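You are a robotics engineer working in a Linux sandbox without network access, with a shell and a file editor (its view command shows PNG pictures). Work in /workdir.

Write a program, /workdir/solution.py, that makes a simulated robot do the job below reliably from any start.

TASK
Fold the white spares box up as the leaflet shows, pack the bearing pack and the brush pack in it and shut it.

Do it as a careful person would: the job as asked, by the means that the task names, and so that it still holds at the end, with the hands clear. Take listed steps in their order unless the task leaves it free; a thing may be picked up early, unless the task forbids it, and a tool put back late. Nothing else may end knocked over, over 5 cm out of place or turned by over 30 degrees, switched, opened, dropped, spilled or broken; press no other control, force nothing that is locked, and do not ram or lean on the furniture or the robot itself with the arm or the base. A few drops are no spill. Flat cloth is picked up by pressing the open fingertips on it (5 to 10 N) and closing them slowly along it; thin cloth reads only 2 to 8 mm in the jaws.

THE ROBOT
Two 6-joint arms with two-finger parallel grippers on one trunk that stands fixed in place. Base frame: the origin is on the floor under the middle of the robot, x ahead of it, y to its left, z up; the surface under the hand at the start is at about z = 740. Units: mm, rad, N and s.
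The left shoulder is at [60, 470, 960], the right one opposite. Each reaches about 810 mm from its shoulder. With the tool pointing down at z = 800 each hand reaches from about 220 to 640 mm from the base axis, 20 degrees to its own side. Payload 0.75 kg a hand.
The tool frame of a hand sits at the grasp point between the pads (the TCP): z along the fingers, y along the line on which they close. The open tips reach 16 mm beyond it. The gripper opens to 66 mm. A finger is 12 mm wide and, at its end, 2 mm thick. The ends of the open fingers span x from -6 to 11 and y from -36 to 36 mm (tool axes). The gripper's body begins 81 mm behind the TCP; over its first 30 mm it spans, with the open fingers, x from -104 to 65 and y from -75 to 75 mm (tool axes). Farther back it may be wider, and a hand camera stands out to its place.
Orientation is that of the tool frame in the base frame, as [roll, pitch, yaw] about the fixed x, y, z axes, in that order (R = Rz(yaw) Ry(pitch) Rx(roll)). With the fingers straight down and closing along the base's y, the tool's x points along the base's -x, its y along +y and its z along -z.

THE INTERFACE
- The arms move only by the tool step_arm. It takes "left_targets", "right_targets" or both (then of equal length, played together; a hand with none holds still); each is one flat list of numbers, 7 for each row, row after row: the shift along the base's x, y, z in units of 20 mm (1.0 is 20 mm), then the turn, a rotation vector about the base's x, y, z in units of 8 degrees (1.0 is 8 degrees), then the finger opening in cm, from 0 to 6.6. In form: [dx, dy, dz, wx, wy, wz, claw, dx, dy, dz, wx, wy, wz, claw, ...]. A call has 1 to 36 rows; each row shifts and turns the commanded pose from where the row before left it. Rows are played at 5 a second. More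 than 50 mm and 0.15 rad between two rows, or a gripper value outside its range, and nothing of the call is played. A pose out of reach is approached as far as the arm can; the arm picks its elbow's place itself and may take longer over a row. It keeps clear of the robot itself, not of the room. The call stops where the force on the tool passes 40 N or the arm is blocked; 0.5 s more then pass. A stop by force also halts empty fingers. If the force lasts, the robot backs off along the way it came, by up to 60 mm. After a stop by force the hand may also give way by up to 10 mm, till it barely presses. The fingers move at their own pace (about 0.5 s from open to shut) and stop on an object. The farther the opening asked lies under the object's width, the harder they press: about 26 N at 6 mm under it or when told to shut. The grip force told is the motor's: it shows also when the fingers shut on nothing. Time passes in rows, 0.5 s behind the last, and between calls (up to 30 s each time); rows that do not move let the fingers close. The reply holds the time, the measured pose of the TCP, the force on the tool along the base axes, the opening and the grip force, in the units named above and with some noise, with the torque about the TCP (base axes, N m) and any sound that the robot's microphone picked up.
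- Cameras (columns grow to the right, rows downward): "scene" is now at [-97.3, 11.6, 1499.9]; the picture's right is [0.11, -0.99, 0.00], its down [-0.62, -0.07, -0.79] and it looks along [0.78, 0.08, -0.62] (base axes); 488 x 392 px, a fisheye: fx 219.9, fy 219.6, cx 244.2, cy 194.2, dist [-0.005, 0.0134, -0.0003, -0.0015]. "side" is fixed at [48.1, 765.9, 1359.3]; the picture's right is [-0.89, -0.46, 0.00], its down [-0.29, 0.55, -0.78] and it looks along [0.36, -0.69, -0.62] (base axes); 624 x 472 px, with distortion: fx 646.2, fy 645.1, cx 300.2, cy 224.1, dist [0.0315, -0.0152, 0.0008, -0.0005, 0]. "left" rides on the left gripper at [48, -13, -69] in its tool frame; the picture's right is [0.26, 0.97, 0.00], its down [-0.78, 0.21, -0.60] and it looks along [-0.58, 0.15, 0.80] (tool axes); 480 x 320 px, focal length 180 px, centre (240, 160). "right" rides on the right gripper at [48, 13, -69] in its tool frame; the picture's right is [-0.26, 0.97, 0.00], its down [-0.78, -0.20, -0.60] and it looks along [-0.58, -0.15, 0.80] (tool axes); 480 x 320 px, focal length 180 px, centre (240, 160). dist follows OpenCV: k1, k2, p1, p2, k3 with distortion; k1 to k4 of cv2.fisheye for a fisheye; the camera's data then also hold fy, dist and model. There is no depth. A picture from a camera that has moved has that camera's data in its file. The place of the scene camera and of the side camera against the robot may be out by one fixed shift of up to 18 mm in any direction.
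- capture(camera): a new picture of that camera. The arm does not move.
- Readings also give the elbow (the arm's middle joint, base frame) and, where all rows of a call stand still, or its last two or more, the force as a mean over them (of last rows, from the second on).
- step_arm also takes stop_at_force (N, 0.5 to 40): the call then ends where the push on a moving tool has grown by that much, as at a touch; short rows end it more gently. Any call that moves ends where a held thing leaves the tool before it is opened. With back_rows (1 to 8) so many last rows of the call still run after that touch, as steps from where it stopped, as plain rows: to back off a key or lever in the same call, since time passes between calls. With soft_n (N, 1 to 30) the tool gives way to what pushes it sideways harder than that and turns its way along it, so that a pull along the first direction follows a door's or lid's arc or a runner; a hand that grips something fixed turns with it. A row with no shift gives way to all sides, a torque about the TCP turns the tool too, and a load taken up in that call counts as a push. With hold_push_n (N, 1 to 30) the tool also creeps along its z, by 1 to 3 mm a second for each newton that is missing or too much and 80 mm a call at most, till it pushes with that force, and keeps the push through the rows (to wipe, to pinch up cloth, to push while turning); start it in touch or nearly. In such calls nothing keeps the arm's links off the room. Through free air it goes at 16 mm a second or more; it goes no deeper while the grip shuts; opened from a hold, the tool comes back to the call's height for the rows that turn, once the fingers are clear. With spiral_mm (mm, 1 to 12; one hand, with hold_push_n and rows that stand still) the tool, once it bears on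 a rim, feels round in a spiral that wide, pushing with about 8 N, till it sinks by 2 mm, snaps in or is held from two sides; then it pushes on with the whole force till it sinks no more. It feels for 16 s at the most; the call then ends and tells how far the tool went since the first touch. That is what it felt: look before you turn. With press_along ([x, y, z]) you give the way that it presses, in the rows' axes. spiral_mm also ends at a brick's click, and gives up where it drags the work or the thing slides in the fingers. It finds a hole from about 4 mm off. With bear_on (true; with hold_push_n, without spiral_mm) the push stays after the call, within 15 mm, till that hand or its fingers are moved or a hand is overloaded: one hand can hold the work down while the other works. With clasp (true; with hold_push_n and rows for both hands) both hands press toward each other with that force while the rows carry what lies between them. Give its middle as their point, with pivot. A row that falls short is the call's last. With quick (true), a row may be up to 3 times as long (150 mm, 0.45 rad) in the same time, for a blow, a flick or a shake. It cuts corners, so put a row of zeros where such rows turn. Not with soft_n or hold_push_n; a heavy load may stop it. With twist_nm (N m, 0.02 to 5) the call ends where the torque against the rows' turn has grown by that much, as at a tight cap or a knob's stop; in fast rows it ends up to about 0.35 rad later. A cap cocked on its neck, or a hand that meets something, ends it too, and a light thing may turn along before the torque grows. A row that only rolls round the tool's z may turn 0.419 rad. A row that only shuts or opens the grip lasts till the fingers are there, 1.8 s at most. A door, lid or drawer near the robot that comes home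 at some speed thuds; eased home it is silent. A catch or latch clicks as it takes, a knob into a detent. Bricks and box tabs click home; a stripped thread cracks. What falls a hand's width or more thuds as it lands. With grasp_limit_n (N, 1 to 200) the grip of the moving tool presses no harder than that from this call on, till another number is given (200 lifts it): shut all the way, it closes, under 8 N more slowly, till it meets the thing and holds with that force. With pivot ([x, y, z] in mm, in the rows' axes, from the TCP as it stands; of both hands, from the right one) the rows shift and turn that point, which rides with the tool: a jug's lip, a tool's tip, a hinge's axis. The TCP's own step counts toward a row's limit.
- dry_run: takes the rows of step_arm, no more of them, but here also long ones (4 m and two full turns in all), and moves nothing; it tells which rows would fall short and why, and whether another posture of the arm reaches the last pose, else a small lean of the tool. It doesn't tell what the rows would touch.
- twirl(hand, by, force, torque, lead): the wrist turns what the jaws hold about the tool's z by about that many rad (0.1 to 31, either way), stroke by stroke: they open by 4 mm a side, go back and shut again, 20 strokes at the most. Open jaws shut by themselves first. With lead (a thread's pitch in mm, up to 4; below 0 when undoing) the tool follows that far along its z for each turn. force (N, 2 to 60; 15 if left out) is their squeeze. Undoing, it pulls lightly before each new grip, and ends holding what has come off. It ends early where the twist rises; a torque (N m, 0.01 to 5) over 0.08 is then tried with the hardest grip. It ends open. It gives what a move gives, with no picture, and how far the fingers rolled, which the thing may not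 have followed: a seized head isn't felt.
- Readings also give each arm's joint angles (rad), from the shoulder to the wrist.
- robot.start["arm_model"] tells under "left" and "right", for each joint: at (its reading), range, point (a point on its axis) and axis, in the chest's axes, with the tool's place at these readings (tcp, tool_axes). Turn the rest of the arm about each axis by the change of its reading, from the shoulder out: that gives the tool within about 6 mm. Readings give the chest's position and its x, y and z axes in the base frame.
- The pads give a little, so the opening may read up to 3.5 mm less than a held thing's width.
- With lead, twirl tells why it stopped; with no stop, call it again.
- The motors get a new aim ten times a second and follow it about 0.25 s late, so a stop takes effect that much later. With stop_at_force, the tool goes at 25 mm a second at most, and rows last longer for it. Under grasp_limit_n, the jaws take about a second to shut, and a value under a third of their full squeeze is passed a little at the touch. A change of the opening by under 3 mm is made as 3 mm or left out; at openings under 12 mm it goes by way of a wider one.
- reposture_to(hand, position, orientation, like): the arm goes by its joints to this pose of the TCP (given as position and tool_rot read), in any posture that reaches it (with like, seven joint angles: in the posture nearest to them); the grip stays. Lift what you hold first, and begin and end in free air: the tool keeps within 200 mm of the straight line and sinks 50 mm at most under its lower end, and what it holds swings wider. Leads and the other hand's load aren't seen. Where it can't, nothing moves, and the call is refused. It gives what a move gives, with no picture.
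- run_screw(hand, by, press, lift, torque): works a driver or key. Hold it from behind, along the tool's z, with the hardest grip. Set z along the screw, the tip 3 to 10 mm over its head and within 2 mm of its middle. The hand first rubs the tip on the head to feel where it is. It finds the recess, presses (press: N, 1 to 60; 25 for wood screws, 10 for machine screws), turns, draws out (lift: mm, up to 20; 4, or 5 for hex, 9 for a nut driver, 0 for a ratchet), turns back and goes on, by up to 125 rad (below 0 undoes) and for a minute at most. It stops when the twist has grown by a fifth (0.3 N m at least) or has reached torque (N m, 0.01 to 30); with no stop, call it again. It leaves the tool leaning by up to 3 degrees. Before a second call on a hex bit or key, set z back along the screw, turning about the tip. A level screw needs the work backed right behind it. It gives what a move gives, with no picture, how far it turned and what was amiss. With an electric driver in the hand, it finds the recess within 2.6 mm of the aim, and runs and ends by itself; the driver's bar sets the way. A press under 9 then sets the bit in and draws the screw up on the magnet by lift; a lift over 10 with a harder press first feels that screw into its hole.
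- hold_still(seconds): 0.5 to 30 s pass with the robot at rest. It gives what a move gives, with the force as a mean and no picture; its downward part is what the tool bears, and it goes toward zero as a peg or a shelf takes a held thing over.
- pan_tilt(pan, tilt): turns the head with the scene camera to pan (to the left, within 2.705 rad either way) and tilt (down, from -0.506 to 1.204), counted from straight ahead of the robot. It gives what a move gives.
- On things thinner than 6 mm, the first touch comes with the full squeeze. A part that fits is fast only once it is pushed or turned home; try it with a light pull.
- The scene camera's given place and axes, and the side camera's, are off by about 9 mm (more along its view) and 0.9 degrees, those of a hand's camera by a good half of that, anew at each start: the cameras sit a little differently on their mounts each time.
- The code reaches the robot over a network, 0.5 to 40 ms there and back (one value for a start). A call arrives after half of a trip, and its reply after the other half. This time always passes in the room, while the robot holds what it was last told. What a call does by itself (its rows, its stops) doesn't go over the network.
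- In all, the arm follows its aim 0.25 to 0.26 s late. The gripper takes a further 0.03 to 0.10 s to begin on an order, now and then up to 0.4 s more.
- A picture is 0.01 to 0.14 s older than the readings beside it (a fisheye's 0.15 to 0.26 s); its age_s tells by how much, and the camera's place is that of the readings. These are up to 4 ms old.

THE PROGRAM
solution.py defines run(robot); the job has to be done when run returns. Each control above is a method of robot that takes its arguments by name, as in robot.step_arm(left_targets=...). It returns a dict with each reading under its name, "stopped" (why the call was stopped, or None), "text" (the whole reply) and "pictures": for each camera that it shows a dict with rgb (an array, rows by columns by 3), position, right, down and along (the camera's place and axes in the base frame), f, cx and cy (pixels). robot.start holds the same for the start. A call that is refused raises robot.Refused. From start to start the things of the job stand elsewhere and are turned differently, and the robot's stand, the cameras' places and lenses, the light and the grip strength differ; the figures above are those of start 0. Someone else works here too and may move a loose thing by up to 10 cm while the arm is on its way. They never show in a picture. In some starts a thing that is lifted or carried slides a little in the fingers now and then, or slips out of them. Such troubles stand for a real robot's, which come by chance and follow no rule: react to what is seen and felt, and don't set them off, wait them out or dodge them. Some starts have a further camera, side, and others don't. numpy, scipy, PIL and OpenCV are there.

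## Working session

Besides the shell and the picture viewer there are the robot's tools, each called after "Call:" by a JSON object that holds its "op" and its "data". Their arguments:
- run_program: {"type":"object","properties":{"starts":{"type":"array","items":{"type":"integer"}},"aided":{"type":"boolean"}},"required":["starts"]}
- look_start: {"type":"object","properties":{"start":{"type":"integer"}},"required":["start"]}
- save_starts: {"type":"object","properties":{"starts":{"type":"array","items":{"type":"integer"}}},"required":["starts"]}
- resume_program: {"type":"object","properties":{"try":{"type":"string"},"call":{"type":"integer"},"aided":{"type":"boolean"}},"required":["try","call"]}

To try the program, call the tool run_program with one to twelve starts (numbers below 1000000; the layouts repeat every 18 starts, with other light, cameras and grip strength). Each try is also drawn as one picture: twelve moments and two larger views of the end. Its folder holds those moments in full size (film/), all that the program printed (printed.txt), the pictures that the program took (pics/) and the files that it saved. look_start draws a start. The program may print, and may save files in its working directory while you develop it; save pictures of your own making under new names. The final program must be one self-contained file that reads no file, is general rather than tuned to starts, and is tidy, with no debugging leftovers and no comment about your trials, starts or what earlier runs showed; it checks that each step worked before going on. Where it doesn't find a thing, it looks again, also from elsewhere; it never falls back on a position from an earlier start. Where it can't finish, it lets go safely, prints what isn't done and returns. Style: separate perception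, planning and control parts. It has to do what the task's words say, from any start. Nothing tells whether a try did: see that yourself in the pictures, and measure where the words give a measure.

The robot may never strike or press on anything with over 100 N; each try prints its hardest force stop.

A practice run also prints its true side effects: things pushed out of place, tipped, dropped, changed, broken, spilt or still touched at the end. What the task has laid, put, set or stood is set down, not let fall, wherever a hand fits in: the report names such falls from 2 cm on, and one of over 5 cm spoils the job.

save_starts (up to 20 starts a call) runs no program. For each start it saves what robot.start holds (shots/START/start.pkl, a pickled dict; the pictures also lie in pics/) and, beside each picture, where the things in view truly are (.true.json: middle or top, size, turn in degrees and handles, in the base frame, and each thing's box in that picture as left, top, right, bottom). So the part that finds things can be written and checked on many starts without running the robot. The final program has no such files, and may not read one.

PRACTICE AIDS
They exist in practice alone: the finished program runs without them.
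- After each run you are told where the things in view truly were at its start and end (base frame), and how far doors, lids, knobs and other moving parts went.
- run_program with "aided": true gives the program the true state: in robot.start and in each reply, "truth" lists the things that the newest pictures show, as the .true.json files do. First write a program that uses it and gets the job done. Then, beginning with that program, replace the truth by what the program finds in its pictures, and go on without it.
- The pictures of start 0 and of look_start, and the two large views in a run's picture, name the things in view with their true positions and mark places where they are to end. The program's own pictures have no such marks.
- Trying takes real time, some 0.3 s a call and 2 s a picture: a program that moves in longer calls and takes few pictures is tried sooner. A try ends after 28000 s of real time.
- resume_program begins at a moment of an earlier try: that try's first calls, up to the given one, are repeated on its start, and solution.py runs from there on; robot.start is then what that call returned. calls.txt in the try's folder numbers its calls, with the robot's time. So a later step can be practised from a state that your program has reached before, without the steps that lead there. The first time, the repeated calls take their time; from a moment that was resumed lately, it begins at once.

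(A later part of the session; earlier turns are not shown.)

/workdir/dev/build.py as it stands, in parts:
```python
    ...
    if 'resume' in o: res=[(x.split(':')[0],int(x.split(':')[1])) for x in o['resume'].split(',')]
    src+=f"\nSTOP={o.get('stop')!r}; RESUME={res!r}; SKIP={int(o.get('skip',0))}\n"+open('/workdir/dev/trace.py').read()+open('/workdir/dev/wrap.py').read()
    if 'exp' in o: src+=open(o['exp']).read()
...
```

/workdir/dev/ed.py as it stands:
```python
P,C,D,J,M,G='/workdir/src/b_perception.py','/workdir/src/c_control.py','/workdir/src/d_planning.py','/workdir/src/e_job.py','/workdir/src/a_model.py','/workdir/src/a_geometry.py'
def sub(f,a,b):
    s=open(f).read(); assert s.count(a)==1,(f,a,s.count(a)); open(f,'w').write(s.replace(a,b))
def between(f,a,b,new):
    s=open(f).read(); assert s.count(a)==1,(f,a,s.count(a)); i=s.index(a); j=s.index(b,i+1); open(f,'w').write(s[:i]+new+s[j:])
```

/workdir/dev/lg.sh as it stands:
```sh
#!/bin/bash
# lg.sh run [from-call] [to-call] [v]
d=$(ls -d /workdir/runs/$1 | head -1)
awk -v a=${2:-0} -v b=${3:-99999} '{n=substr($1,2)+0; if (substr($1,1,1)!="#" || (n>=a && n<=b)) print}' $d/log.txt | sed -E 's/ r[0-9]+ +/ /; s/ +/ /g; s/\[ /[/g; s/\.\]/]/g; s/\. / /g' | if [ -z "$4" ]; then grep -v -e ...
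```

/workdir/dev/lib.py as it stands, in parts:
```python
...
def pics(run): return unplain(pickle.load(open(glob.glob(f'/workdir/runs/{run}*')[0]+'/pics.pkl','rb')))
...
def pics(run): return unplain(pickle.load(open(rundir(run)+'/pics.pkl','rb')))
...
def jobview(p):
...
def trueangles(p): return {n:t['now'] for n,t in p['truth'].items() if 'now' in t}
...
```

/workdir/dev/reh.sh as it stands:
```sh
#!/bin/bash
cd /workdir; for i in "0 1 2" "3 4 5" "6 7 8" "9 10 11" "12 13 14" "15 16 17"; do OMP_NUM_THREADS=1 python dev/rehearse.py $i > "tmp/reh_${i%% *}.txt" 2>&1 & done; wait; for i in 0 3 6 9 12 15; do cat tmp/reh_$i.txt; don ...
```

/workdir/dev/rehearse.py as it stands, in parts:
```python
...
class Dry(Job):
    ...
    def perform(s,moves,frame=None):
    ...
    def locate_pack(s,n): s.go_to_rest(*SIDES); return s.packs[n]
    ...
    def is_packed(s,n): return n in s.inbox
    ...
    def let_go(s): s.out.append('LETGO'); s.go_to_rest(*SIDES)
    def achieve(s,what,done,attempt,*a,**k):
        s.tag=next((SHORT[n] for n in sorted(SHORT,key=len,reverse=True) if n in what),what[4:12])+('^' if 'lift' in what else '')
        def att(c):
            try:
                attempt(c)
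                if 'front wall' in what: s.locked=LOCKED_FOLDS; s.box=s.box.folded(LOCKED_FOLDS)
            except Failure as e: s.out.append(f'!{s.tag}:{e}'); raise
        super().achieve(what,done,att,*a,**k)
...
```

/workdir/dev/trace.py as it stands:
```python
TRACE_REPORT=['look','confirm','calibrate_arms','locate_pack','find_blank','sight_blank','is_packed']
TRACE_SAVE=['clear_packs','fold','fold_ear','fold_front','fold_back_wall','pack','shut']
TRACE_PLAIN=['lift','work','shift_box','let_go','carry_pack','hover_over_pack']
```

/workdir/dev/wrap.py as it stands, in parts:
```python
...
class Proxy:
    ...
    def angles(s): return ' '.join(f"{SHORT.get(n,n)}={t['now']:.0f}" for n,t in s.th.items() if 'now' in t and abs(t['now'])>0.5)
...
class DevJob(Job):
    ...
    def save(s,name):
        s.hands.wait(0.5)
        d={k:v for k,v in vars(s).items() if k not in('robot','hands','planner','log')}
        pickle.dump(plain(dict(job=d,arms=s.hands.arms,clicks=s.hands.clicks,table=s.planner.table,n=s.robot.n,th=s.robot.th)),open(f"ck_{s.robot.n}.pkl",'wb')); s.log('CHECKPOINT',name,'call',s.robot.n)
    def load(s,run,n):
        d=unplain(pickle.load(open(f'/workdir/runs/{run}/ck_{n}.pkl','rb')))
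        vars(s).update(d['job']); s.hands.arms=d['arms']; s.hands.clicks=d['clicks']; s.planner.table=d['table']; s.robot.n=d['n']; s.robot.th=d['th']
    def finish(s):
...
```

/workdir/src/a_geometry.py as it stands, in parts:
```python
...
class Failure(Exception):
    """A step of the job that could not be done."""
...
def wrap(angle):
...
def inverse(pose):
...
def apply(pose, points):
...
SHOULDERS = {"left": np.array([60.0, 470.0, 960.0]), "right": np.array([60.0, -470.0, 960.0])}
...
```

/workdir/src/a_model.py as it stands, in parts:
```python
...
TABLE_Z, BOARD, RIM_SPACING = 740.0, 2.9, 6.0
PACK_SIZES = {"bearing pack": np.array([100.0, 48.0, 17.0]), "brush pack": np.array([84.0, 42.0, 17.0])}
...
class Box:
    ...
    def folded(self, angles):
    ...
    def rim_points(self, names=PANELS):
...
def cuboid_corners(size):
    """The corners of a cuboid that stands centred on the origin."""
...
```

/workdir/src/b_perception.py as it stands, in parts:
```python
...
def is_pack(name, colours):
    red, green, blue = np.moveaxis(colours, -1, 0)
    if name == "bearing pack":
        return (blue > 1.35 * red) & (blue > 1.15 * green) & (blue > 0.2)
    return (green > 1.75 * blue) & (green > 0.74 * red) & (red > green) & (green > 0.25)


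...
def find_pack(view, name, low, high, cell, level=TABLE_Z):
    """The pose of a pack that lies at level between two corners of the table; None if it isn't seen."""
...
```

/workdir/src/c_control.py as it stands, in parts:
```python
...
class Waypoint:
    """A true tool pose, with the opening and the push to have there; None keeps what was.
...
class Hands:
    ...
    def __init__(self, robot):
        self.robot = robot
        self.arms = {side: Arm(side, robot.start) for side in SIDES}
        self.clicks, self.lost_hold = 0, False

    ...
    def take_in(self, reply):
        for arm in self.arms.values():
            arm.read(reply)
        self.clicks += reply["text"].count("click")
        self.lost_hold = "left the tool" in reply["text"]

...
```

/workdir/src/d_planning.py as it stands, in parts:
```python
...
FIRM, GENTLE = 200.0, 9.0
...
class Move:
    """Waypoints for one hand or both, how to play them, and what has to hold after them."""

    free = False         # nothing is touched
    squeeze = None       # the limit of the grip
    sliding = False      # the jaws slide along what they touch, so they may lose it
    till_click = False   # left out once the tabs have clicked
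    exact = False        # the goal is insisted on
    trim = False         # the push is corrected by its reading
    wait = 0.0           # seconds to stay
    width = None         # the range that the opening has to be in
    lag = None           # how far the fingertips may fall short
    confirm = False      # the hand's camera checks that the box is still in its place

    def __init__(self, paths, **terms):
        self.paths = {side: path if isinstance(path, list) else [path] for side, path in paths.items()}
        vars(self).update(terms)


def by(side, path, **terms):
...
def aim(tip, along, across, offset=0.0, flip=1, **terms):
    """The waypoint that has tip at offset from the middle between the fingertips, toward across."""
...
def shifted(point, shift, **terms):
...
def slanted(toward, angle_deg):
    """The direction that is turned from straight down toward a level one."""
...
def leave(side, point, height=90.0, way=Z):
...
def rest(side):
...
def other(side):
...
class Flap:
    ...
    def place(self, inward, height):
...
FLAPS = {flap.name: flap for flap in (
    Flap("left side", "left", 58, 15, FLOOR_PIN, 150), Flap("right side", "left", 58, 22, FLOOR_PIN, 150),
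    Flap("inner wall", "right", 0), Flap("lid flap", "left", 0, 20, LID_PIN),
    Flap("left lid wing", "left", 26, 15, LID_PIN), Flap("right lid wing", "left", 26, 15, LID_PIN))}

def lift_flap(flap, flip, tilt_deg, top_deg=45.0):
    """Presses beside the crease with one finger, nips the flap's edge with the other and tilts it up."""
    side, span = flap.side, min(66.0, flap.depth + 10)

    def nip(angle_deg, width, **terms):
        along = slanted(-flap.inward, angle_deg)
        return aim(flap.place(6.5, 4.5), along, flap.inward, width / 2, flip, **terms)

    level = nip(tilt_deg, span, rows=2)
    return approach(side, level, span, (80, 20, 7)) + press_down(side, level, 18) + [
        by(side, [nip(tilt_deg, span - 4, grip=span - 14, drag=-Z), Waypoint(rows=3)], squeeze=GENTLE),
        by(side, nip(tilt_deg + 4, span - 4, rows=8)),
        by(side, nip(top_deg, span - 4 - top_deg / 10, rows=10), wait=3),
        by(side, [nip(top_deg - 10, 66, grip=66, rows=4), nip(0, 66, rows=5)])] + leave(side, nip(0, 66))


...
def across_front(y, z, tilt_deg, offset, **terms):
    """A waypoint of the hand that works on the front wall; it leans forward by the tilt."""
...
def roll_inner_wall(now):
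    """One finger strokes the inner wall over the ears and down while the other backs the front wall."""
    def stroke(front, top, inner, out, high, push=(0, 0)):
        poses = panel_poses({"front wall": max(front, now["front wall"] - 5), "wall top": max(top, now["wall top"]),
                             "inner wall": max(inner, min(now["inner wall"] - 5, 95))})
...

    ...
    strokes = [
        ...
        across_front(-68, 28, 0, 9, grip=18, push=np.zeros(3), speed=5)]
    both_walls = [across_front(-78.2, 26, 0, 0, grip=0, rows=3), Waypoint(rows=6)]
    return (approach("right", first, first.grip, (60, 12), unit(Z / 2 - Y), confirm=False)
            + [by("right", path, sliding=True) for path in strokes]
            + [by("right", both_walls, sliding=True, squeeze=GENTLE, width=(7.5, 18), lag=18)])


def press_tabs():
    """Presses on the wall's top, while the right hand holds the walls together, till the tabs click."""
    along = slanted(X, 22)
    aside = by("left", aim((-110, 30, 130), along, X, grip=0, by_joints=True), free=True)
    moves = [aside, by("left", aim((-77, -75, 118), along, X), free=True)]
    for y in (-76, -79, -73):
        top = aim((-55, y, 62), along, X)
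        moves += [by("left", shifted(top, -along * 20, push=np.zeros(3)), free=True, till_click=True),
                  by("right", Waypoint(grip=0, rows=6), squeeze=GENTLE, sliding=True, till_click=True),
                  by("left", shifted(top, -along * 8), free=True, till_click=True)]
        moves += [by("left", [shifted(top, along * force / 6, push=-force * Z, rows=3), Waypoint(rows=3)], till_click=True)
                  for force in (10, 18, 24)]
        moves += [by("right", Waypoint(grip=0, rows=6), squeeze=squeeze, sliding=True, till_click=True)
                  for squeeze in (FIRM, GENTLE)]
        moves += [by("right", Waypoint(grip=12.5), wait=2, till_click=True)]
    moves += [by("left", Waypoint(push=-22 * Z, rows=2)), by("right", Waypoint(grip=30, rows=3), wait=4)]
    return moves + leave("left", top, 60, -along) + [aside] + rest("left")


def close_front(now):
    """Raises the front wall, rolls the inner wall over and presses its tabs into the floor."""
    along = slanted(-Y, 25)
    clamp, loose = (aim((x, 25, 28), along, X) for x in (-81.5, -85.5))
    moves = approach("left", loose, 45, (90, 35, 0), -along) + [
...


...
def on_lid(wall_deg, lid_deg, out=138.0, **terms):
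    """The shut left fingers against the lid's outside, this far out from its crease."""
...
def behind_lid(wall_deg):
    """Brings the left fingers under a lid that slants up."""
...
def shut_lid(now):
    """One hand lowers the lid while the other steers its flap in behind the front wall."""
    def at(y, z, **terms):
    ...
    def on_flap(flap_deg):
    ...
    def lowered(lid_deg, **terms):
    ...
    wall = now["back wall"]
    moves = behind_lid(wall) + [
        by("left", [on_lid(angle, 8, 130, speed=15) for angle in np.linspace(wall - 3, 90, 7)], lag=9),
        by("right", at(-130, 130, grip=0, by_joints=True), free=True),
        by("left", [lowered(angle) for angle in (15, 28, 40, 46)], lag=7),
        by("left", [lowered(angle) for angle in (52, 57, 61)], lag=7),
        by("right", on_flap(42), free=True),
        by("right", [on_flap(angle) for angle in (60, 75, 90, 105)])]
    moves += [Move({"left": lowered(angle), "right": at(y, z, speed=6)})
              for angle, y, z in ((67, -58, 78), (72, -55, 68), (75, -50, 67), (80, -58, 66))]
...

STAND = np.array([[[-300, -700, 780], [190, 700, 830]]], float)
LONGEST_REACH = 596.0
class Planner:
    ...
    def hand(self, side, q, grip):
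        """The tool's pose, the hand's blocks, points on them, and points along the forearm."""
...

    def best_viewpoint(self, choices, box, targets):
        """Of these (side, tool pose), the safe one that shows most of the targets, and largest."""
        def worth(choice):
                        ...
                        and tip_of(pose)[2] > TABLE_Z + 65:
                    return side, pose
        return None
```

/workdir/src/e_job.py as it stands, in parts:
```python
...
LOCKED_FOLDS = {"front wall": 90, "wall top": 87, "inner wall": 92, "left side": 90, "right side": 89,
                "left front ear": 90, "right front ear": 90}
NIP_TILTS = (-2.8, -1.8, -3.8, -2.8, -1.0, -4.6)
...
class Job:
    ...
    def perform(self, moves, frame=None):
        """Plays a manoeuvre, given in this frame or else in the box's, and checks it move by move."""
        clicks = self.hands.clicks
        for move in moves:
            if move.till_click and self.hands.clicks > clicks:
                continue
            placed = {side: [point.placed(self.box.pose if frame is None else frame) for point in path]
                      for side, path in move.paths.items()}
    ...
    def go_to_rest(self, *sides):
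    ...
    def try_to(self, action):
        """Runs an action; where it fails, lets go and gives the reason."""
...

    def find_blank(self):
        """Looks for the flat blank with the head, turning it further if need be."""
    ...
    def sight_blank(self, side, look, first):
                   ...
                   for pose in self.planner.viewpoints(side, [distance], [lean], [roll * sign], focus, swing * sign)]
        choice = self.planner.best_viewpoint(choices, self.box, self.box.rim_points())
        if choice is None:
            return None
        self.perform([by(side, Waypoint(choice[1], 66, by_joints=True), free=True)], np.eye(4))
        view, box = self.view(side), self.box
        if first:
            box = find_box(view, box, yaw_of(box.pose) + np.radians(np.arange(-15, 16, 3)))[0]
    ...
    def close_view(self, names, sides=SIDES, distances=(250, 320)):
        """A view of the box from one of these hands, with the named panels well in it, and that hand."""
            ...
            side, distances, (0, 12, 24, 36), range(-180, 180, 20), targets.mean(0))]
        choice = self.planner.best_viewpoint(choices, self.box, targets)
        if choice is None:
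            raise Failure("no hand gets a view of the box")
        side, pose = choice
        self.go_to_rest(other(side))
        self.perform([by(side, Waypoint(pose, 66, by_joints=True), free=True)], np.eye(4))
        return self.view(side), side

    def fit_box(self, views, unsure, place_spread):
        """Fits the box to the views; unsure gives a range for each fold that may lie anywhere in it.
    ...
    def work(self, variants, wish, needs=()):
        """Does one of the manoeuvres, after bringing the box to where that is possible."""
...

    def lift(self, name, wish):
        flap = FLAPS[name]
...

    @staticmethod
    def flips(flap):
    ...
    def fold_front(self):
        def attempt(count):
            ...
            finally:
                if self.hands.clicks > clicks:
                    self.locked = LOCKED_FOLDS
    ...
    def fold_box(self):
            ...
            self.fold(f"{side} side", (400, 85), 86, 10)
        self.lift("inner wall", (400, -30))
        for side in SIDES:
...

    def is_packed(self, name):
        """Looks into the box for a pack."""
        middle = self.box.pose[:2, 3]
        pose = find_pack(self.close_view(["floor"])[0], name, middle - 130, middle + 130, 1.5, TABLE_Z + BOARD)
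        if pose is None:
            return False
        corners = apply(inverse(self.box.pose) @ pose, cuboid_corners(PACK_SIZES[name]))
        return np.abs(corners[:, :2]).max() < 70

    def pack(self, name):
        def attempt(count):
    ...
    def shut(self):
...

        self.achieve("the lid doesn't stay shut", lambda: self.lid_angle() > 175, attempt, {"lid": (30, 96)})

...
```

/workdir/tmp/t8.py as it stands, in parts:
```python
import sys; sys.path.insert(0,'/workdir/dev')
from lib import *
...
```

```bash
cd /workdir && cat > tmp/e2.py <<'EOF'
import sys; sys.path.insert(0,'/workdir/dev')
from ed import *
sub(D,'''    till_click = False   # left out once the tabs have clicked
''','''    when = None          # a test of the hands' readings; the move is left out if it fails
''')
between(D,'def press_tabs():','def close_front(now):','''def press_tabs():
    """Presses on the wall's top, while the right hand holds the walls together, till the tabs click."""
    def unlocked(side, path, **terms):
        return by(side, path, when=lambda hands: not hands.clicked, **terms)

    def squeezed(limit):
        return unlocked("right", Waypoint(grip=0, rows=6), squeeze=limit, sliding=True)

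    along = slanted(X, 22)
    aside = by("left", aim((-110, 30, 130), along, X, grip=0, by_joints=True), free=True)
    moves = [aside, by("left", aim((-77, -77, 118), along, X), free=True)]
    for y in (-77.5, -74.5, -80.5):
        top = aim((-55, y, 62), along, X)
        moves += [unlocked("left", shifted(top, -along * 20, push=np.zeros(3)), free=True), squeezed(GENTLE),
                  unlocked("left", shifted(top, -along * 8), free=True)]
        moves += [unlocked("left", [shifted(top, along * force / 6, push=-force * Z, rows=3), Waypoint(rows=3)])
                  for force in (10, 17, 23)]
        moves += [squeezed(FIRM), squeezed(GENTLE), unlocked("right", Waypoint(grip=12.5), wait=2)]
    moves += [by("left", Waypoint(push=-20 * Z, rows=2)), by("right", Waypoint(grip=30, rows=3), wait=4)]
    return moves + leave("left", top, 60, -along) + [aside] + rest("left")


''')
sub(D,'''    both_walls = [across_front(-78.2, 26, 0, 0, grip=0, rows=3), Waypoint(rows=6)]
''','''    both_walls = [across_front(-78.2, 26, 0, 0, grip=0, rows=3), Waypoint(rows=6)]
    unjam = [across_front(-75, 14, -8, 0, grip=28, speed=6), Waypoint(grip=0), Waypoint(rows=6),
             across_front(-77, 14, 10, 0, rows=10), Waypoint(rows=3)]
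''')
sub(D,'''            + [by("right", both_walls, sliding=True, squeeze=GENTLE, width=(7.5, 18), lag=18)])''','''            + [by("right", both_walls, sliding=True, squeeze=GENTLE)]
            + [by("right", unjam, sliding=True, when=lambda hands: hands["right"].width > 17)] * 3
            + [by("right", both_walls, sliding=True, width=(7.5, 17), lag=18)])''')
sub(J,'''        clicks = self.hands.clicks
        for move in moves:
            if move.till_click and self.hands.clicks > clicks:
                continue
''','''        for move in moves:
            if move.when and not move.when(self.hands):
                continue
''')
sub(J,'''            clicks = self.hands.clicks
            try:''','''            self.hands.clicked = False
            try:''')
sub(J,'''                if self.hands.clicks > clicks:''','''                if self.hands.clicked:''')
sub(C,'''self.clicks, self.lost_hold = 0, False''','''self.clicked = self.lost_hold = False''')
sub(C,'''        self.clicks += reply["text"].count("click")''','''        self.clicked |= "click" in reply["text"]''')
# lift
between(J,'    def lift(self, name, wish):','    @staticmethod','''    def lift(self, name, wish, top_deg=45, least_deg=12):
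        flap = FLAPS[name]
        edge = flap.place(15 - flap.depth, 0)[:2]

        def attempt(count):
            top = top_deg - self.box.angles[name] / 2
            self.work([lift_flap(flap, flip, NIP_TILTS[count], top) for flip in self.flips(flap)], wish, [edge])
            self.box = self.box.folded({name: top_deg / 2})

        self.achieve(f"the {name} doesn't lift", lambda: self.box.angles[name] > least_deg, attempt, {name: (0, 51)})

''')
sub(D,'def lift_flap(flap, flip, tilt_deg, top_deg=45.0):','def lift_flap(flap, flip, tilt_deg, top_deg):')
sub(J,'''self.lift("inner wall", (400, -30))''','''self.lift("inner wall", (400, -30), 52, 20)''')
# lid
sub(D,'''    """One hand lowers the lid while the other steers its flap in behind the front wall."""''','''    """One hand lowers the lid; the other keeps the box from sliding, then steers the flap in behind the front wall."""''')
sub(D,'''    moves = behind_lid(wall) + [
        by("left", [on_lid(angle, 8, 130, speed=15) for angle in np.linspace(wall - 3, 90, 7)], lag=9),
        by("right", at(-130, 130, grip=0, by_joints=True), free=True),
        by("left", [lowered(angle) for angle in (15, 28, 40, 46)], lag=7),
        by("left", [lowered(angle) for angle in (52, 57, 61)], lag=7),
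        by("right", on_flap(42), free=True),
''','''    moves = behind_lid(wall) + [
        by("right", at(-130, 130, grip=0, by_joints=True), free=True),
        by("right", at(-105, 48), free=True), by("right", at(-85.5, 44, speed=8), free=True),
        by("left", [on_lid(angle, 8, 130, speed=15) for angle in np.linspace(wall - 3, 90, 7)], lag=9),
        by("left", [lowered(angle) for angle in (15, 28, 40, 46)], lag=7),
        by("left", [lowered(angle) for angle in (52, 57, 61)], lag=7, wait=3),
        by("right", [at(-125, 60), at(-130, 130)], free=True), by("right", on_flap(42), free=True),
''')
sub(J,'''attempt, {"lid": (30, 96)})''','''attempt,
                     {"back wall": (36, 92), "lid": (-4, 96)})''')
# colours, packs
sub(P,'''    return (green > 1.75 * blue) & (green > 0.74 * red) & (red > green) & (green > 0.25)''','''    return (green - blue > 0.63 * (red - blue)) & (blue < 0.7 * red) & (red > green) & (green > 0.25)''')
between(J,'    def is_packed(self, name):','    def pack(self, name):','''    def is_packed(self, name):
        """Whether a pack lies on the box's floor; where it is at the box, a hand looks closer."""
        pose, middle = self.locate_pack(name), self.box.pose[:2, 3]
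        if np.linalg.norm(pose[:2, 3] - middle) < 130:
            closer = find_pack(self.close_view(["floor"])[0], name, middle - 130, middle + 130, 1.5, TABLE_Z + BOARD)
            pose = pose if closer is None else closer
        corners = apply(inverse(self.box.pose) @ pose, cuboid_corners(PACK_SIZES[name]))
        return np.abs(corners[:, :2]).max() < 70

''')
# viewpoints
sub(D,'''STAND = np.array([[[-300, -700, 780], [190, 700, 830]]], float)''','''STAND = np.array([[[-300, -700, 780], [190, 700, 830]],
                  *([shoulder - [60, 60, 130], shoulder + [60, 60, 60]] for shoulder in SHOULDERS.values())])''')
sub(D,'''    def best_viewpoint(self, choices, box, targets):
        """Of these (side, tool pose), the safe one that shows most of the targets, and largest."""''','''    def good_viewpoints(self, choices, box, targets):
        """The safe ones of these (side, tool pose); first those that show most of the targets, and largest."""''')
sub(D,'''                    return side, pose
        return None''','''                    yield side, pose''')
sub(J,'''    def find_blank(self):''','''    def view_from(self, choices, targets):
        """A view of the targets from the best of these (side, tool pose) that a hand gets to, and that hand."""
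        for side, pose in itertools.islice(self.planner.good_viewpoints(choices, self.box, targets), 0, 15, 5):
            self.go_to_rest(other(side))
            moves = [by(side, Waypoint(pose, 66, by_joints=True), free=True)]
            if self.try_to(lambda: self.perform(moves, np.eye(4))) is None:
                return self.view(side), side
        raise Failure("no hand gets a view of the box")

    def find_blank(self):''')
sub(J,'''        choice = self.planner.best_viewpoint(choices, self.box, self.box.rim_points())
        if choice is None:
            return None
        self.perform([by(side, Waypoint(choice[1], 66, by_joints=True), free=True)], np.eye(4))
        view, box = self.view(side), self.box
''','''        try:
            view, box = self.view_from(choices, self.box.rim_points())[0], self.box
        except Failure:
            return None
''')
sub(J,'''        choice = self.planner.best_viewpoint(choices, self.box, targets)
        if choice is None:
            raise Failure("no hand gets a view of the box")
        side, pose = choice
        self.go_to_rest(other(side))
        self.perform([by(side, Waypoint(pose, 66, by_joints=True), free=True)], np.eye(4))
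        return self.view(side), side
''','''        return self.view_from(choices, targets)
''')
sub('/workdir/dev/wrap.py',"clicks=s.hands.clicks,","")
sub('/workdir/dev/wrap.py',"s.hands.clicks=d['clicks']; ","")
EOF
python tmp/e2.py && cat > tmp/t9.py <<'EOF'
import sys; sys.path.insert(0,'/workdir/dev')
from lib import *
import time
for run in sorted(glob.glob('runs/048_*'))+['runs/047_start30','runs/047_start24']:
    run=run.split('/')[1]; ps=pics(run); p=ps[-1]
    if p['box'].angles['lid']<80 or p['cam']=='scene': continue
    for p in [q for q in ps[-4:] if q['cam']!='scene' and q['box'].angles['lid']>80]:
        j=Job.__new__(Job); j.box=p['box']; j.locked=LOCKED_FOLDS; t=time.process_time()
        fit,lead=j.fit_box([jobview(p)],{"back wall": (36, 92), "lid": (-4, 96)},12); a=fit.box.angles; tr=trueangles(p)
        print(run,p['n'],'B %.0f/%.0f D %.0f/%.0f'%(a['back wall'],tr['back wall'],a['lid'],tr['lid']),fit.agreeing,fit.opposing,'lead %.0f cpu %.0f'%(lead,time.process_time()-t))
EOF
python tmp/t9.py; dev/reh.sh | grep -e '!' -e 'Not done' -e '=' -e Error; dev/lg.sh 048_start19 | grep 'CHECKPOINT fold_front';  dev/lg.sh 048_start33 | grep 'CHECKPOINT shut'
```

```text
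048_start20 639 B 80/88 D 96/94 109 6 lead 122 cpu 4
048_start20 641 B 80/88 D 98/94 115 30 lead 166 cpu 4
048_start20 646 B 81/88 D 101/94 102 27 lead 107 cpu 4
048_start21 642 B 81/88 D 102/94 94 14 lead 0 cpu 4
048_start21 647 B 81/88 D 89/94 93 11 lead 50 cpu 4
048_start21 652 B 82/88 D 98/94 90 9 lead 38 cpu 4
048_start21 657 B 81/88 D 97/94 91 14 lead 14 cpu 4
048_start22 606 B 83/88 D 94/94 98 31 lead 213 cpu 5
048_start22 608 B 83/88 D 94/94 101 30 lead 258 cpu 4
048_start22 613 B 81/88 D 98/94 97 28 lead 85 cpu 4
048_start23 575 B 81/88 D 98/94 106 27 lead 126 cpu 4
048_start23 577 B 82/88 D 94/94 107 32 lead 176 cpu 4
048_start23 582 B 82/88 D 94/94 103 4 lead 117 cpu 5
048_start28 599 B 81/88 D 98/94 113 30 lead 145 cpu 4
048_start28 601 B 80/88 D 98/94 106 32 lead 104 cpu 4
048_start28 605 B 81/88 D 98/94 114 24 lead 168 cpu 4
048_start31 663 B 92/88 D 85/94 78 28 lead 22 cpu 4
048_start33 665 B 83/40 D 17/1 48 75 lead 22 cpu 9
048_start33 670 B 44/40 D -2/1 106 23 lead 44 cpu 9
048_start33 673 B 38/40 D 3/1 140 23 lead 143 cpu 9
047_start30 589 B 80/88 D 99/92 113 23 lead 187 cpu 5
047_start24 688 B 83/88 D 94/94 105 27 lead 213 cpu 5
#303 t566 CHECKPOINT fold_front call 303
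#638 t1268 CHECKPOINT shut call 638
```

```bash
cd /workdir && wc -l src/* && cat dev/build.py && cat src/e_job.py
```

```text
  138 src/a_geometry.py
  146 src/a_model.py
  388 src/b_perception.py
  211 src/c_control.py
  502 src/d_planning.py
  463 src/e_job.py
 1848 total
#!/usr/bin/env python
# usage: build.py final | dev [stop=..] [resume=run:n] [skip=k] [exp=file]
import sys,glob
src=''.join(open(f).read() for f in sorted(glob.glob('/workdir/src/*.py')))
if sys.argv[1]=='dev':
    o=dict(a.split('=',1) for a in sys.argv[2:])
    res=None
    if 'resume' in o: res=[(x.split(':')[0],int(x.split(':')[1])) for x in o['resume'].split(',')]
    src+=f"\nSTOP={o.get('stop')!r}; RESUME={res!r}; SKIP={int(o.get('skip',0))}\n"+open('/workdir/dev/trace.py').read()+open('/workdir/dev/wrap.py').read()
    if 'exp' in o: src+=open(o['exp']).read()
open('/workdir/solution.py','w').write(src); compile(src,'s','exec')


# ------------------------------------------------------------------------------------------------
# The job: looking, acting and checking, step by step
# ------------------------------------------------------------------------------------------------

HEAD_PAN, HEAD_TILT = 0.15, 0.85
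# For each look at the flat blank: the distance, the tool's lean, swing and roll, and the spot on the blank.
CALIBRATION_LOOKS = ((350, 5, 0, 60, 30), (260, 12, 0, 50, 60), (220, 30, 20, -60, -60), (220, 30, -20, -10, 100),
                     (210, 5, 15, 40, -100), (210, 35, 0, 80, 0), (190, 10, -15, 10, -80))
PACK_PLACES = {"bearing pack": -16.0, "brush pack": 39.0}
LOCKED_FOLDS = {"front wall": 90, "wall top": 87, "inner wall": 92, "left side": 90, "right side": 89,
                "left front ear": 90, "right front ear": 90}
NIP_TILTS = (-2.8, -1.8, -3.8, -2.8, -1.0, -4.6)
TRIES = 6


class Job:
    def __init__(self, robot):
        self.robot = robot
        self.hands = Hands(robot)
        self.planner = Planner(self.hands)
        self.box = None
        self.locked = {}
        self.trail = 3.0
        self.scene_pose = None

    # Moving

    def perform(self, moves, frame=None):
        """Plays a manoeuvre, given in this frame or else in the box's, and checks it move by move."""
        for move in moves:
            if move.when and not move.when(self.hands):
                continue
            placed = {side: [point.placed(self.box.pose if frame is None else frame) for point in path]
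                      for side, path in move.paths.items()}
            options = {"grasp_limit_n": move.squeeze} if move.squeeze else None
            for count in range(TRIES):
                if self.hands.move(move.free, options, **placed):
                    break
                if not (move.sliding and self.hands.lost_hold and count < TRIES - 1):
                    raise Failure("a move was stopped")
            for side in placed:
                arm = self.hands[side]
                if move.exact:
                    arm.settle_aim(0.8)
                    self.hands.close_in([side])
                if move.lag and arm.lag > move.lag:
                    raise Failure(f"the {side} hand met something")
                if move.width and not move.width[0] <= arm.width <= move.width[1]:
                    raise Failure(f"the {side} hand doesn't hold what it should")
                if move.trim:
                    arm.trim_push()
                if move.confirm:
                    self.confirm(side)
            if move.wait:
                self.hands.wait(move.wait)

    def go_to_rest(self, *sides):
        for side in sorted(sides, key=lambda side: -tip_of(self.hands[side].target)[2]):
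            if np.linalg.norm(step_between(self.hands[side].target, RESTS[side].pose)) > 3:
                self.perform(rest(side), np.eye(4))

    def let_go(self):
        """Takes the pressure off, opens the jaws where they hold something and draws the hands back."""
        for side in sorted(SIDES, key=lambda side: np.linalg.norm(self.hands[side].push)):
            arm = self.hands[side]
            if tip_of(arm.pose)[2] < TABLE_Z + 230:
                grip = min(arm.width + 16, 66) if arm.width > 0.5 else 0
                self.hands.move(False, **{side: Waypoint(grip=grip, push=np.zeros(3), rows=3)})
                arm.restart()
                ways = [unit(Z - arm.pose[:3, 2]) * 100, -arm.pose[:3, 2] * 80, Z * 70]
                points = [shifted(Waypoint(arm.pose), way) for way in ways]
                reachable = [point for point in points if arm.joints_for(point.pose, arm.q) is not None]
                self.hands.move(True, **{side: reachable[:1] or Waypoint()})
            self.go_to_rest(side)

    def try_to(self, action):
        """Runs an action; where it fails, lets go and gives the reason."""
        try:
            action()
        except Failure as failure:
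            self.let_go()
            return failure
        return None

    # Looking

    def view(self, camera):
        picture = self.robot.capture(camera=camera)["pictures"][camera]
        if camera == "scene":
            view = View(picture, self.scene_pose)
        else:
            arm = self.hands[camera]
            view = View(picture, true_camera_pose(camera, arm.q, arm.calibration))
        if self.scene_pose is not None:
            view.balance_on(self.box)
            for side in SIDES:
                arm = self.hands[side]
                blocks = hand_blocks(side, arm.width)
                view.blank_out(apply(arm.pose, block_points(blocks[5:] if side == camera else blocks)))
        return view

    def view_from(self, choices, targets):
        """A view of the targets from the best of these (side, tool pose) that a hand gets to, and that hand."""
        for side, pose in itertools.islice(self.planner.good_viewpoints(choices, self.box, targets), 0, 15, 5):
            self.go_to_rest(other(side))
            moves = [by(side, Waypoint(pose, 66, by_joints=True), free=True)]
            if self.try_to(lambda: self.perform(moves, np.eye(4))) is None:
                return self.view(side), side
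        raise Failure("no hand gets a view of the box")

    def find_blank(self):
        """Looks for the flat blank with the head, turning it further if need be."""
        start = Box(flat_pose(420, 100, 0, TABLE_Z))
        for pan in (HEAD_PAN, HEAD_PAN + 0.5, HEAD_PAN - 0.5):
            self.robot.pan_tilt(pan=pan, tilt=HEAD_TILT)
            self.box, match = find_box(self.view("scene"), start, np.radians(np.arange(-180, 180, 4)))
            if match > 0.45:
                return
        raise Failure("the flat box isn't to be seen")

    def sight_blank(self, side, look, first):
        """Shows the blank to a hand's camera; gives the sighting, or None if the blank doesn't fit."""
        distance, lean, swing, roll, spot = look
        sign = 1 if side == "left" else -1
        foci = [apply(self.box.pose, (x, spot + 40 * sign + y, 0)) for x in (-90, -40, 10) for y in range(-160, 161, 40)]
        choices = [(side, pose) for focus in foci
                   for pose in self.planner.viewpoints(side, [distance], [lean], [roll * sign], focus, swing * sign)]
        try:
            view, box = self.view_from(choices, self.box.rim_points())[0], self.box
        except Failure:
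            return None
        if first:
            box = find_box(view, box, yaw_of(box.pose) + np.radians(np.arange(-15, 16, 3)))[0]
        fit = Fit([view], box, 1e-3, {}, 14 if first else 8)
        if not fit.good:
            return None
        return side, self.hands[side].q.copy(), inverse(box.pose) @ view.pose, fit.camera_information()

    def calibrate_arms(self):
        """Learns where the hands truly are from looks at the flat blank; tells if it lay still."""
        self.find_blank()
        before, sightings = self.box.pose, []
        for side in SIDES:
            for look in CALIBRATION_LOOKS:
                sighting = self.sight_blank(side, look, sum(seen[0] == side for seen in sightings) < 1)
                if sighting:
                    sightings.append(sighting)
                    pose, calibrations, misses = calibrate(
                        sightings, self.box.pose, {name: self.hands[name].calibration for name in SIDES})
                    self.box = Box(pose)
                    for name in SIDES:
                        self.hands[name].calibration = calibrations[name]
            self.go_to_rest(side)
        known = self.box
        self.find_blank()
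        moved = np.linalg.norm(step_between(before, self.box.pose) * [1, 1, 1, 100, 100, 100]) > 12
        if moved or any(sum(seen[0] == side for seen in sightings) < 4 for side in SIDES) or misses.max() > 12:
            return False
        view = self.view("scene")
        view.pose = nudged(view.pose, np.r_[known.pose[:3, 3] - self.box.pose[:3, 3], 0, 0, 0])
        self.box = known
        Fit([view], known, 1e-3, {}, 6)
        self.scene_pose = view.pose
        view.balance_on(known)
        self.planner.table = Table(view, known)
        return True

    def get_bearings(self):
        self.hands.move(**{side: RESTS[side].changed(grip=66) for side in SIDES})
        if not any(self.calibrate_arms() for _ in range(3)):
            raise Failure("the hands' cameras can't make out the flat box")

    def close_view(self, names, sides=SIDES, distances=(250, 320)):
        """A view of the box from one of these hands, with the named panels well in it, and that hand."""
        everything = self.box.rim_points()
        special = self.box.rim_points(names) if names else everything
        targets = np.vstack([everything[::3], special[np.linspace(0, len(special) - 1, 200).astype(int)]])
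        choices = [(side, pose) for side in sides for pose in self.planner.viewpoints(
            side, distances, (0, 12, 24, 36), range(-180, 180, 20), targets.mean(0))]
        return self.view_from(choices, targets)

    def fit_box(self, views, unsure, place_spread):
        """Fits the box to the views; unsure gives a range for each fold that may lie anywhere in it.

        Gives the fit, and how clearly the least clear of those folds is seen.
        """
        spreads = {**dict.fromkeys(self.loose_folds(), 2.5), **dict.fromkeys(unsure, 4.0)}
        box, lead = self.box, np.inf
        for _ in range(2):
            box = before = Box(Fit(views, box, place_spread, spreads, 0.4 * len(views)).box.pose, box.angles)
            if unsure:
                angles, lead = best_folds(views, box, unsure)
                box = box.folded(angles)
            if all(abs(box.angles[name] - before.angles[name]) < 10 for name in unsure):
                break
        return Fit(views, box, 4, spreads, 0.4 * len(views)), lead

    def loose_folds(self):
        return [name for name, angle in self.box.angles.items() if angle and name not in self.locked]

    def look(self, unsure=None, thorough=False):
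        """Brings the box's place and folds up to date; searches the table if it isn't where it was."""
        unsure = {name: limits for name, limits in (unsure or {}).items() if name not in self.locked}
        for attempt in range(3):
            if attempt:
                self.go_to_rest(*SIDES)
                view = self.view("scene")
                self.box = find_box(view, self.box, yaw_of(self.box.pose) + np.radians(np.arange(-48, 49, 4)))[0]
                self.box = Box(self.fit_box([view], unsure, 8)[0].box.pose, self.box.angles)
            view, side = self.close_view(list(unsure), distances=(250 + 40 * attempt, 320 + 40 * attempt))
            fit, lead = self.fit_box([view], unsure, 12)
            if fit.agreeing > fit.opposing and (thorough or lead < 20 or not fit.good):
                self.box = Box(fit.box.pose, self.box.angles)
                fit, lead = self.fit_box([view, self.close_view(list(unsure), [other(side)])[0]], unsure, 5)
            if fit.good:
                self.box = fit.box
                return
        raise Failure("the box can't be made out")

    def confirm(self, side):
        """Checks from a hovering hand that the box is still in its place, and corrects that place."""
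        view, spreads = self.view(side), dict.fromkeys(self.loose_folds(), 1.5)
        camera = view.pose
        fit = Fit([view], self.box, 2.5, spreads, 0.7)
        if fit.opposing > max(15, 1.5 * fit.agreeing):
            raise Failure("the box isn't where it was")
        if fit.good and self.hands[side].grip > 20:
            spot = np.r_[tip_of(self.hands[side].pose)[:2], TABLE_Z]
            self.box = Box(fit.seen_from(view, camera, spot), self.box.angles)

    def locate_pack(self, name):
        """A pack's rough pose, from the head or else from the right hand flown over the table."""
        table = self.planner.table
        bounds = (table.near - 60, table.right - 20), (760, 450)
        self.go_to_rest(*SIDES)
        pose = find_pack(self.view("scene"), name, *bounds, 3.0)
        for y in (-300, -150, 0):
            if pose is None:
                self.perform([by("right", aim((360, y, 980), slanted(X, 12), X, grip=66, by_joints=True), free=True)],
                             np.eye(4))
                pose = find_pack(self.view("right"), name, *bounds, 2.0)
        if pose is None:
            raise Failure(f"the {name} isn't to be seen")
        return pose

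    # Placing the box

    def raised_sides(self):
        """The x of each side wall that stands up."""
        return [PANELS[name].hinge[0] for name in ("left side", "right side") if self.box.angles[name] > 70]

    def shift_box(self, goal):
        """Carries the box toward a pose, or drags it and learns how far it trails the fingertips."""
        spots, manoeuvre = [(x, y) for x in self.raised_sides() for y in (0, 35, -35)], carry_box
        way = unit(goal[:3, 3] - self.box.pose[:3, 3] + 1e-3 * X)
        if not spots:
            spots, manoeuvre = [(0, 40), (0, -40), (-40, 60), (40, 60), (-40, -60), (40, -60)], slide_blank
            goal = nudged(goal, np.r_[self.trail * way, 0, 0, 0])
        for share in (1, 0.5):
            motion = nudged(np.eye(4), share * step_between(np.eye(4), inverse(self.box.pose) @ goal))
            moves = self.planner.choose((manoeuvre(side, spot, flip, motion) for spot in spots
                                         for side in SIDES for flip in (1, -1)), self.box.pose, 3)
            if moves:
                break
        else:
            raise Failure("the box is out of reach")
        self.go_to_rest(other(next(iter(moves[0].paths))))
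        failure = self.try_to(lambda: self.perform(moves))
        expected = self.box.pose if failure else self.box.pose @ motion
        self.box = Box(expected, self.box.angles)
        self.look()
        if manoeuvre is slide_blank and not failure:
            self.trail = np.clip((expected[:3, 3] - self.box.pose[:3, 3]) @ way, 0, 20)

    def work(self, variants, wish, needs=()):
        """Does one of the manoeuvres, after bringing the box to where that is possible."""
        for _ in range(TRIES):
            moves = self.planner.stands_well(self.box, needs) and self.planner.choose(variants, self.box.pose)
            if moves:
                self.go_to_rest(other(next(iter(moves[0].paths))))
                return self.perform(moves)
            yaw_deg = np.degrees(yaw_of(self.box.pose))
            goal = None if self.raised_sides() else self.planner.station(variants, self.box, wish, needs, [yaw_deg])
            if goal is None:
                goal = self.planner.station(variants, self.box, wish, needs, [0, 10, -10, 20, -20, 30, -30])
            if goal is None:
                raise Failure("there is no place on the table where the hands can do it")
            self.clear_packs()
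            self.shift_box(goal)
        raise Failure("the box doesn't get to its place")

    def achieve(self, what, done, attempt, unsure):
        """Repeats an attempt till a look shows that it has worked."""
        trouble = "it didn't stay"
        for count in range(TRIES):
            if done():
                return
            trouble = self.try_to(lambda: attempt(count)) or trouble
            self.look(unsure)
            if unsure and not done():
                self.look(unsure, thorough=True)
        if not done():
            raise Failure(f"{what}: {trouble}")

    # The steps

    def lift(self, name, wish, top_deg=45, least_deg=12):
        flap = FLAPS[name]
        edge = flap.place(15 - flap.depth, 0)[:2]

        def attempt(count):
            top = top_deg - self.box.angles[name] / 2
            self.work([lift_flap(flap, flip, NIP_TILTS[count], top) for flip in self.flips(flap)], wish, [edge])
            self.box = self.box.folded({name: top_deg / 2})

        self.achieve(f"the {name} doesn't lift", lambda: self.box.angles[name] > least_deg, attempt, {name: (0, 51)})

    @staticmethod
    def flips(flap):
        return (-1, 1) if flap.inward[0] < 0 else (1, -1)

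    def fold(self, name, wish, wanted_deg, slack_deg):
        flap, top = FLAPS[name], wanted_deg / CREASE_KEEPS

        def attempt(count):
            nonlocal top
            now = self.box.angles[name]
            if now > wanted_deg / 2:
                top = min(top + (wanted_deg - now) / CREASE_KEEPS, flap.limit_deg)
            self.work([fold_flap(flap, flip, now, top) for flip in self.flips(flap)], wish)
            ears = {ear: -7 for ear, panel in PANELS.items() if panel.parent == name}
            self.box = self.box.folded({name: wanted_deg, **ears})

        self.lift(name, wish)
        self.achieve(f"the {name} doesn't stay up", lambda: self.box.angles[name] > wanted_deg - slack_deg,
                     attempt, {name: (0, 111)})

    def fold_ear(self, name, wish, wanted_deg):
        def attempt(count):
            flips = (1, -1) if "front" in name else (-1, 1)
            top = wanted_deg / CREASE_KEEPS + 4 * count
            self.work([turn_ear(name, flip, self.box.angles[name], top) for flip in flips], wish)
            self.box = self.box.folded({name: wanted_deg})

        self.achieve(f"the {name} doesn't stay in", lambda: self.box.angles[name] > wanted_deg - 8,
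                     attempt, {name: (-51, 111)})

    def fold_front(self):
        def attempt(count):
            self.hands.clicked = False
            try:
                self.work([close_front(self.box.angles)], (400, 25))
            finally:
                if self.hands.clicked:
                    self.locked = LOCKED_FOLDS
                    self.box = self.box.folded(LOCKED_FOLDS)

        self.achieve("the front wall doesn't lock", lambda: self.locked, attempt,
                     {"front wall": (0, 92), "inner wall": (8, 112)})

    def fold_back_wall(self):
        def attempt(count):
            self.work([raise_back_wall(self.box.angles)], (385, -30))
            self.box = self.box.folded({"back wall": 41, "lid": 4})

        self.achieve("the back wall doesn't come up", lambda: self.box.angles["back wall"] > 30,
                     attempt, {"back wall": (0, 66), "lid": (-9, 45)})

    def fold_box(self):
        for side in SIDES:
            self.fold(f"{side} side", (400, 85), 86, 10)
        self.lift("inner wall", (400, -30), 52, 20)
        for side in SIDES:
            self.fold_ear(f"{side} front ear", (400, -30), 89)
        for side in SIDES:
            self.fold_ear(f"{side} back ear", (400, 30), 92)
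        self.fold_front()
        self.fold("lid flap", (392, -130), 69, 7)
        for side in SIDES:
            self.fold(f"{side} lid wing", (392, -130), 93, 4)
        self.fold_back_wall()

    def carry_pack(self, name, pose, goals, height):
        """Follows a pack with the right hand's camera till it lies under the hand, then moves it to a goal."""
        for _ in range(TRIES):
            hold, goal = self.planner.pack_hold(name, pose, goals, height)
            self.perform(hover_over(pose, hold), np.eye(4))
            seen = find_pack(self.view("right"), name, pose[:2, 3] - 170, pose[:2, 3] + 170, 1.0, pose[2, 3])
            if seen is None:
                raise Failure(f"the {name} isn't where it was")
            step, pose = step_between(pose, turned_like(seen, pose)), turned_like(seen, pose)
            if np.linalg.norm(step[:3]) < 14 and abs(step[5]) < 0.2:
                return self.perform(move_pack(name, pose, goal, hold, height), np.eye(4))
        raise Failure(f"the {name} doesn't lie still")

    def clear_packs(self):
        """Lays the packs aside where they would be in the way of the folding."""
        table = self.planner.table
        if self.box.angles["back wall"] > 30:
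            return
        aside = max(table.right + 80, -370)
        places = [flat_pose(x, aside, yaw, TABLE_Z)
                  for x in np.arange(max(table.near + 70, 320), 610, 35) for yaw in (0, -0.4, 0.4)]
        for _ in range(2 * TRIES):
            poses = {name: self.locate_pack(name) for name in PACK_SIZES}
            waiting = [name for name in poses if poses[name][1, 3] > aside + 45]
            if not waiting:
                return
            name = min(waiting, key=lambda name: poses[name][0, 3])
            pose, (second,) = poses.pop(name), poses.values()
            free = [place for place in places if np.linalg.norm(place[:2, 3] - second[:2, 3]) > 120]
            self.try_to(lambda: self.carry_pack(name, pose, free, LOW_CARRY))
        raise Failure("the packs can't be laid aside")

    def is_packed(self, name):
        """Whether a pack lies on the box's floor; where it is at the box, a hand looks closer."""
        pose, middle = self.locate_pack(name), self.box.pose[:2, 3]
        if np.linalg.norm(pose[:2, 3] - middle) < 130:
            closer = find_pack(self.close_view(["floor"])[0], name, middle - 130, middle + 130, 1.5, TABLE_Z + BOARD)
            pose = pose if closer is None else closer
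        corners = apply(inverse(self.box.pose) @ pose, cuboid_corners(PACK_SIZES[name]))
        return np.abs(corners[:, :2]).max() < 70

    def pack(self, name):
        def attempt(count):
            pose = self.locate_pack(name)
            goal = self.box.pose @ flat_pose(0, PACK_PLACES[name], 0, BOARD)
            self.carry_pack(name, pose, [goal], HIGH_CARRY)

        self.achieve(f"the {name} doesn't get into the box", lambda: self.is_packed(name), attempt, {})

    def lid_angle(self):
        return self.box.angles["back wall"] + self.box.angles["lid"]

    def shut(self):
        def attempt(count):
            if self.lid_angle() > 165:
                self.work([press_lid(side, flip) for side in SIDES for flip in (1, -1)], (385, -30))
            else:
                self.work([shut_lid(self.box.angles)], (385, -30))
            self.box = self.box.folded({"back wall": 88, "lid": 93, "lid flap": 88})

        self.achieve("the lid doesn't stay shut", lambda: self.lid_angle() > 175, attempt,
                     {"back wall": (36, 92), "lid": (-4, 96)})

    def do_all(self, first=0):
        stages = [("finding the box", self.get_bearings), ("laying the packs aside", self.clear_packs),
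                  ("folding the box", self.fold_box),
                  *((f"packing the {name}", lambda name=name: self.pack(name)) for name in PACK_SIZES),
                  ("shutting the box", self.shut)][first:]
        for index, (_, stage) in enumerate(stages):
            try:
                stage()
            except (Failure, self.robot.Refused) as failure:
                print(f"Not done: {', '.join(name for name, _ in stages[index:])} ({failure}).")
                return self.let_go()
        self.go_to_rest(*SIDES)


def run(robot):
    Job(robot).do_all()
```

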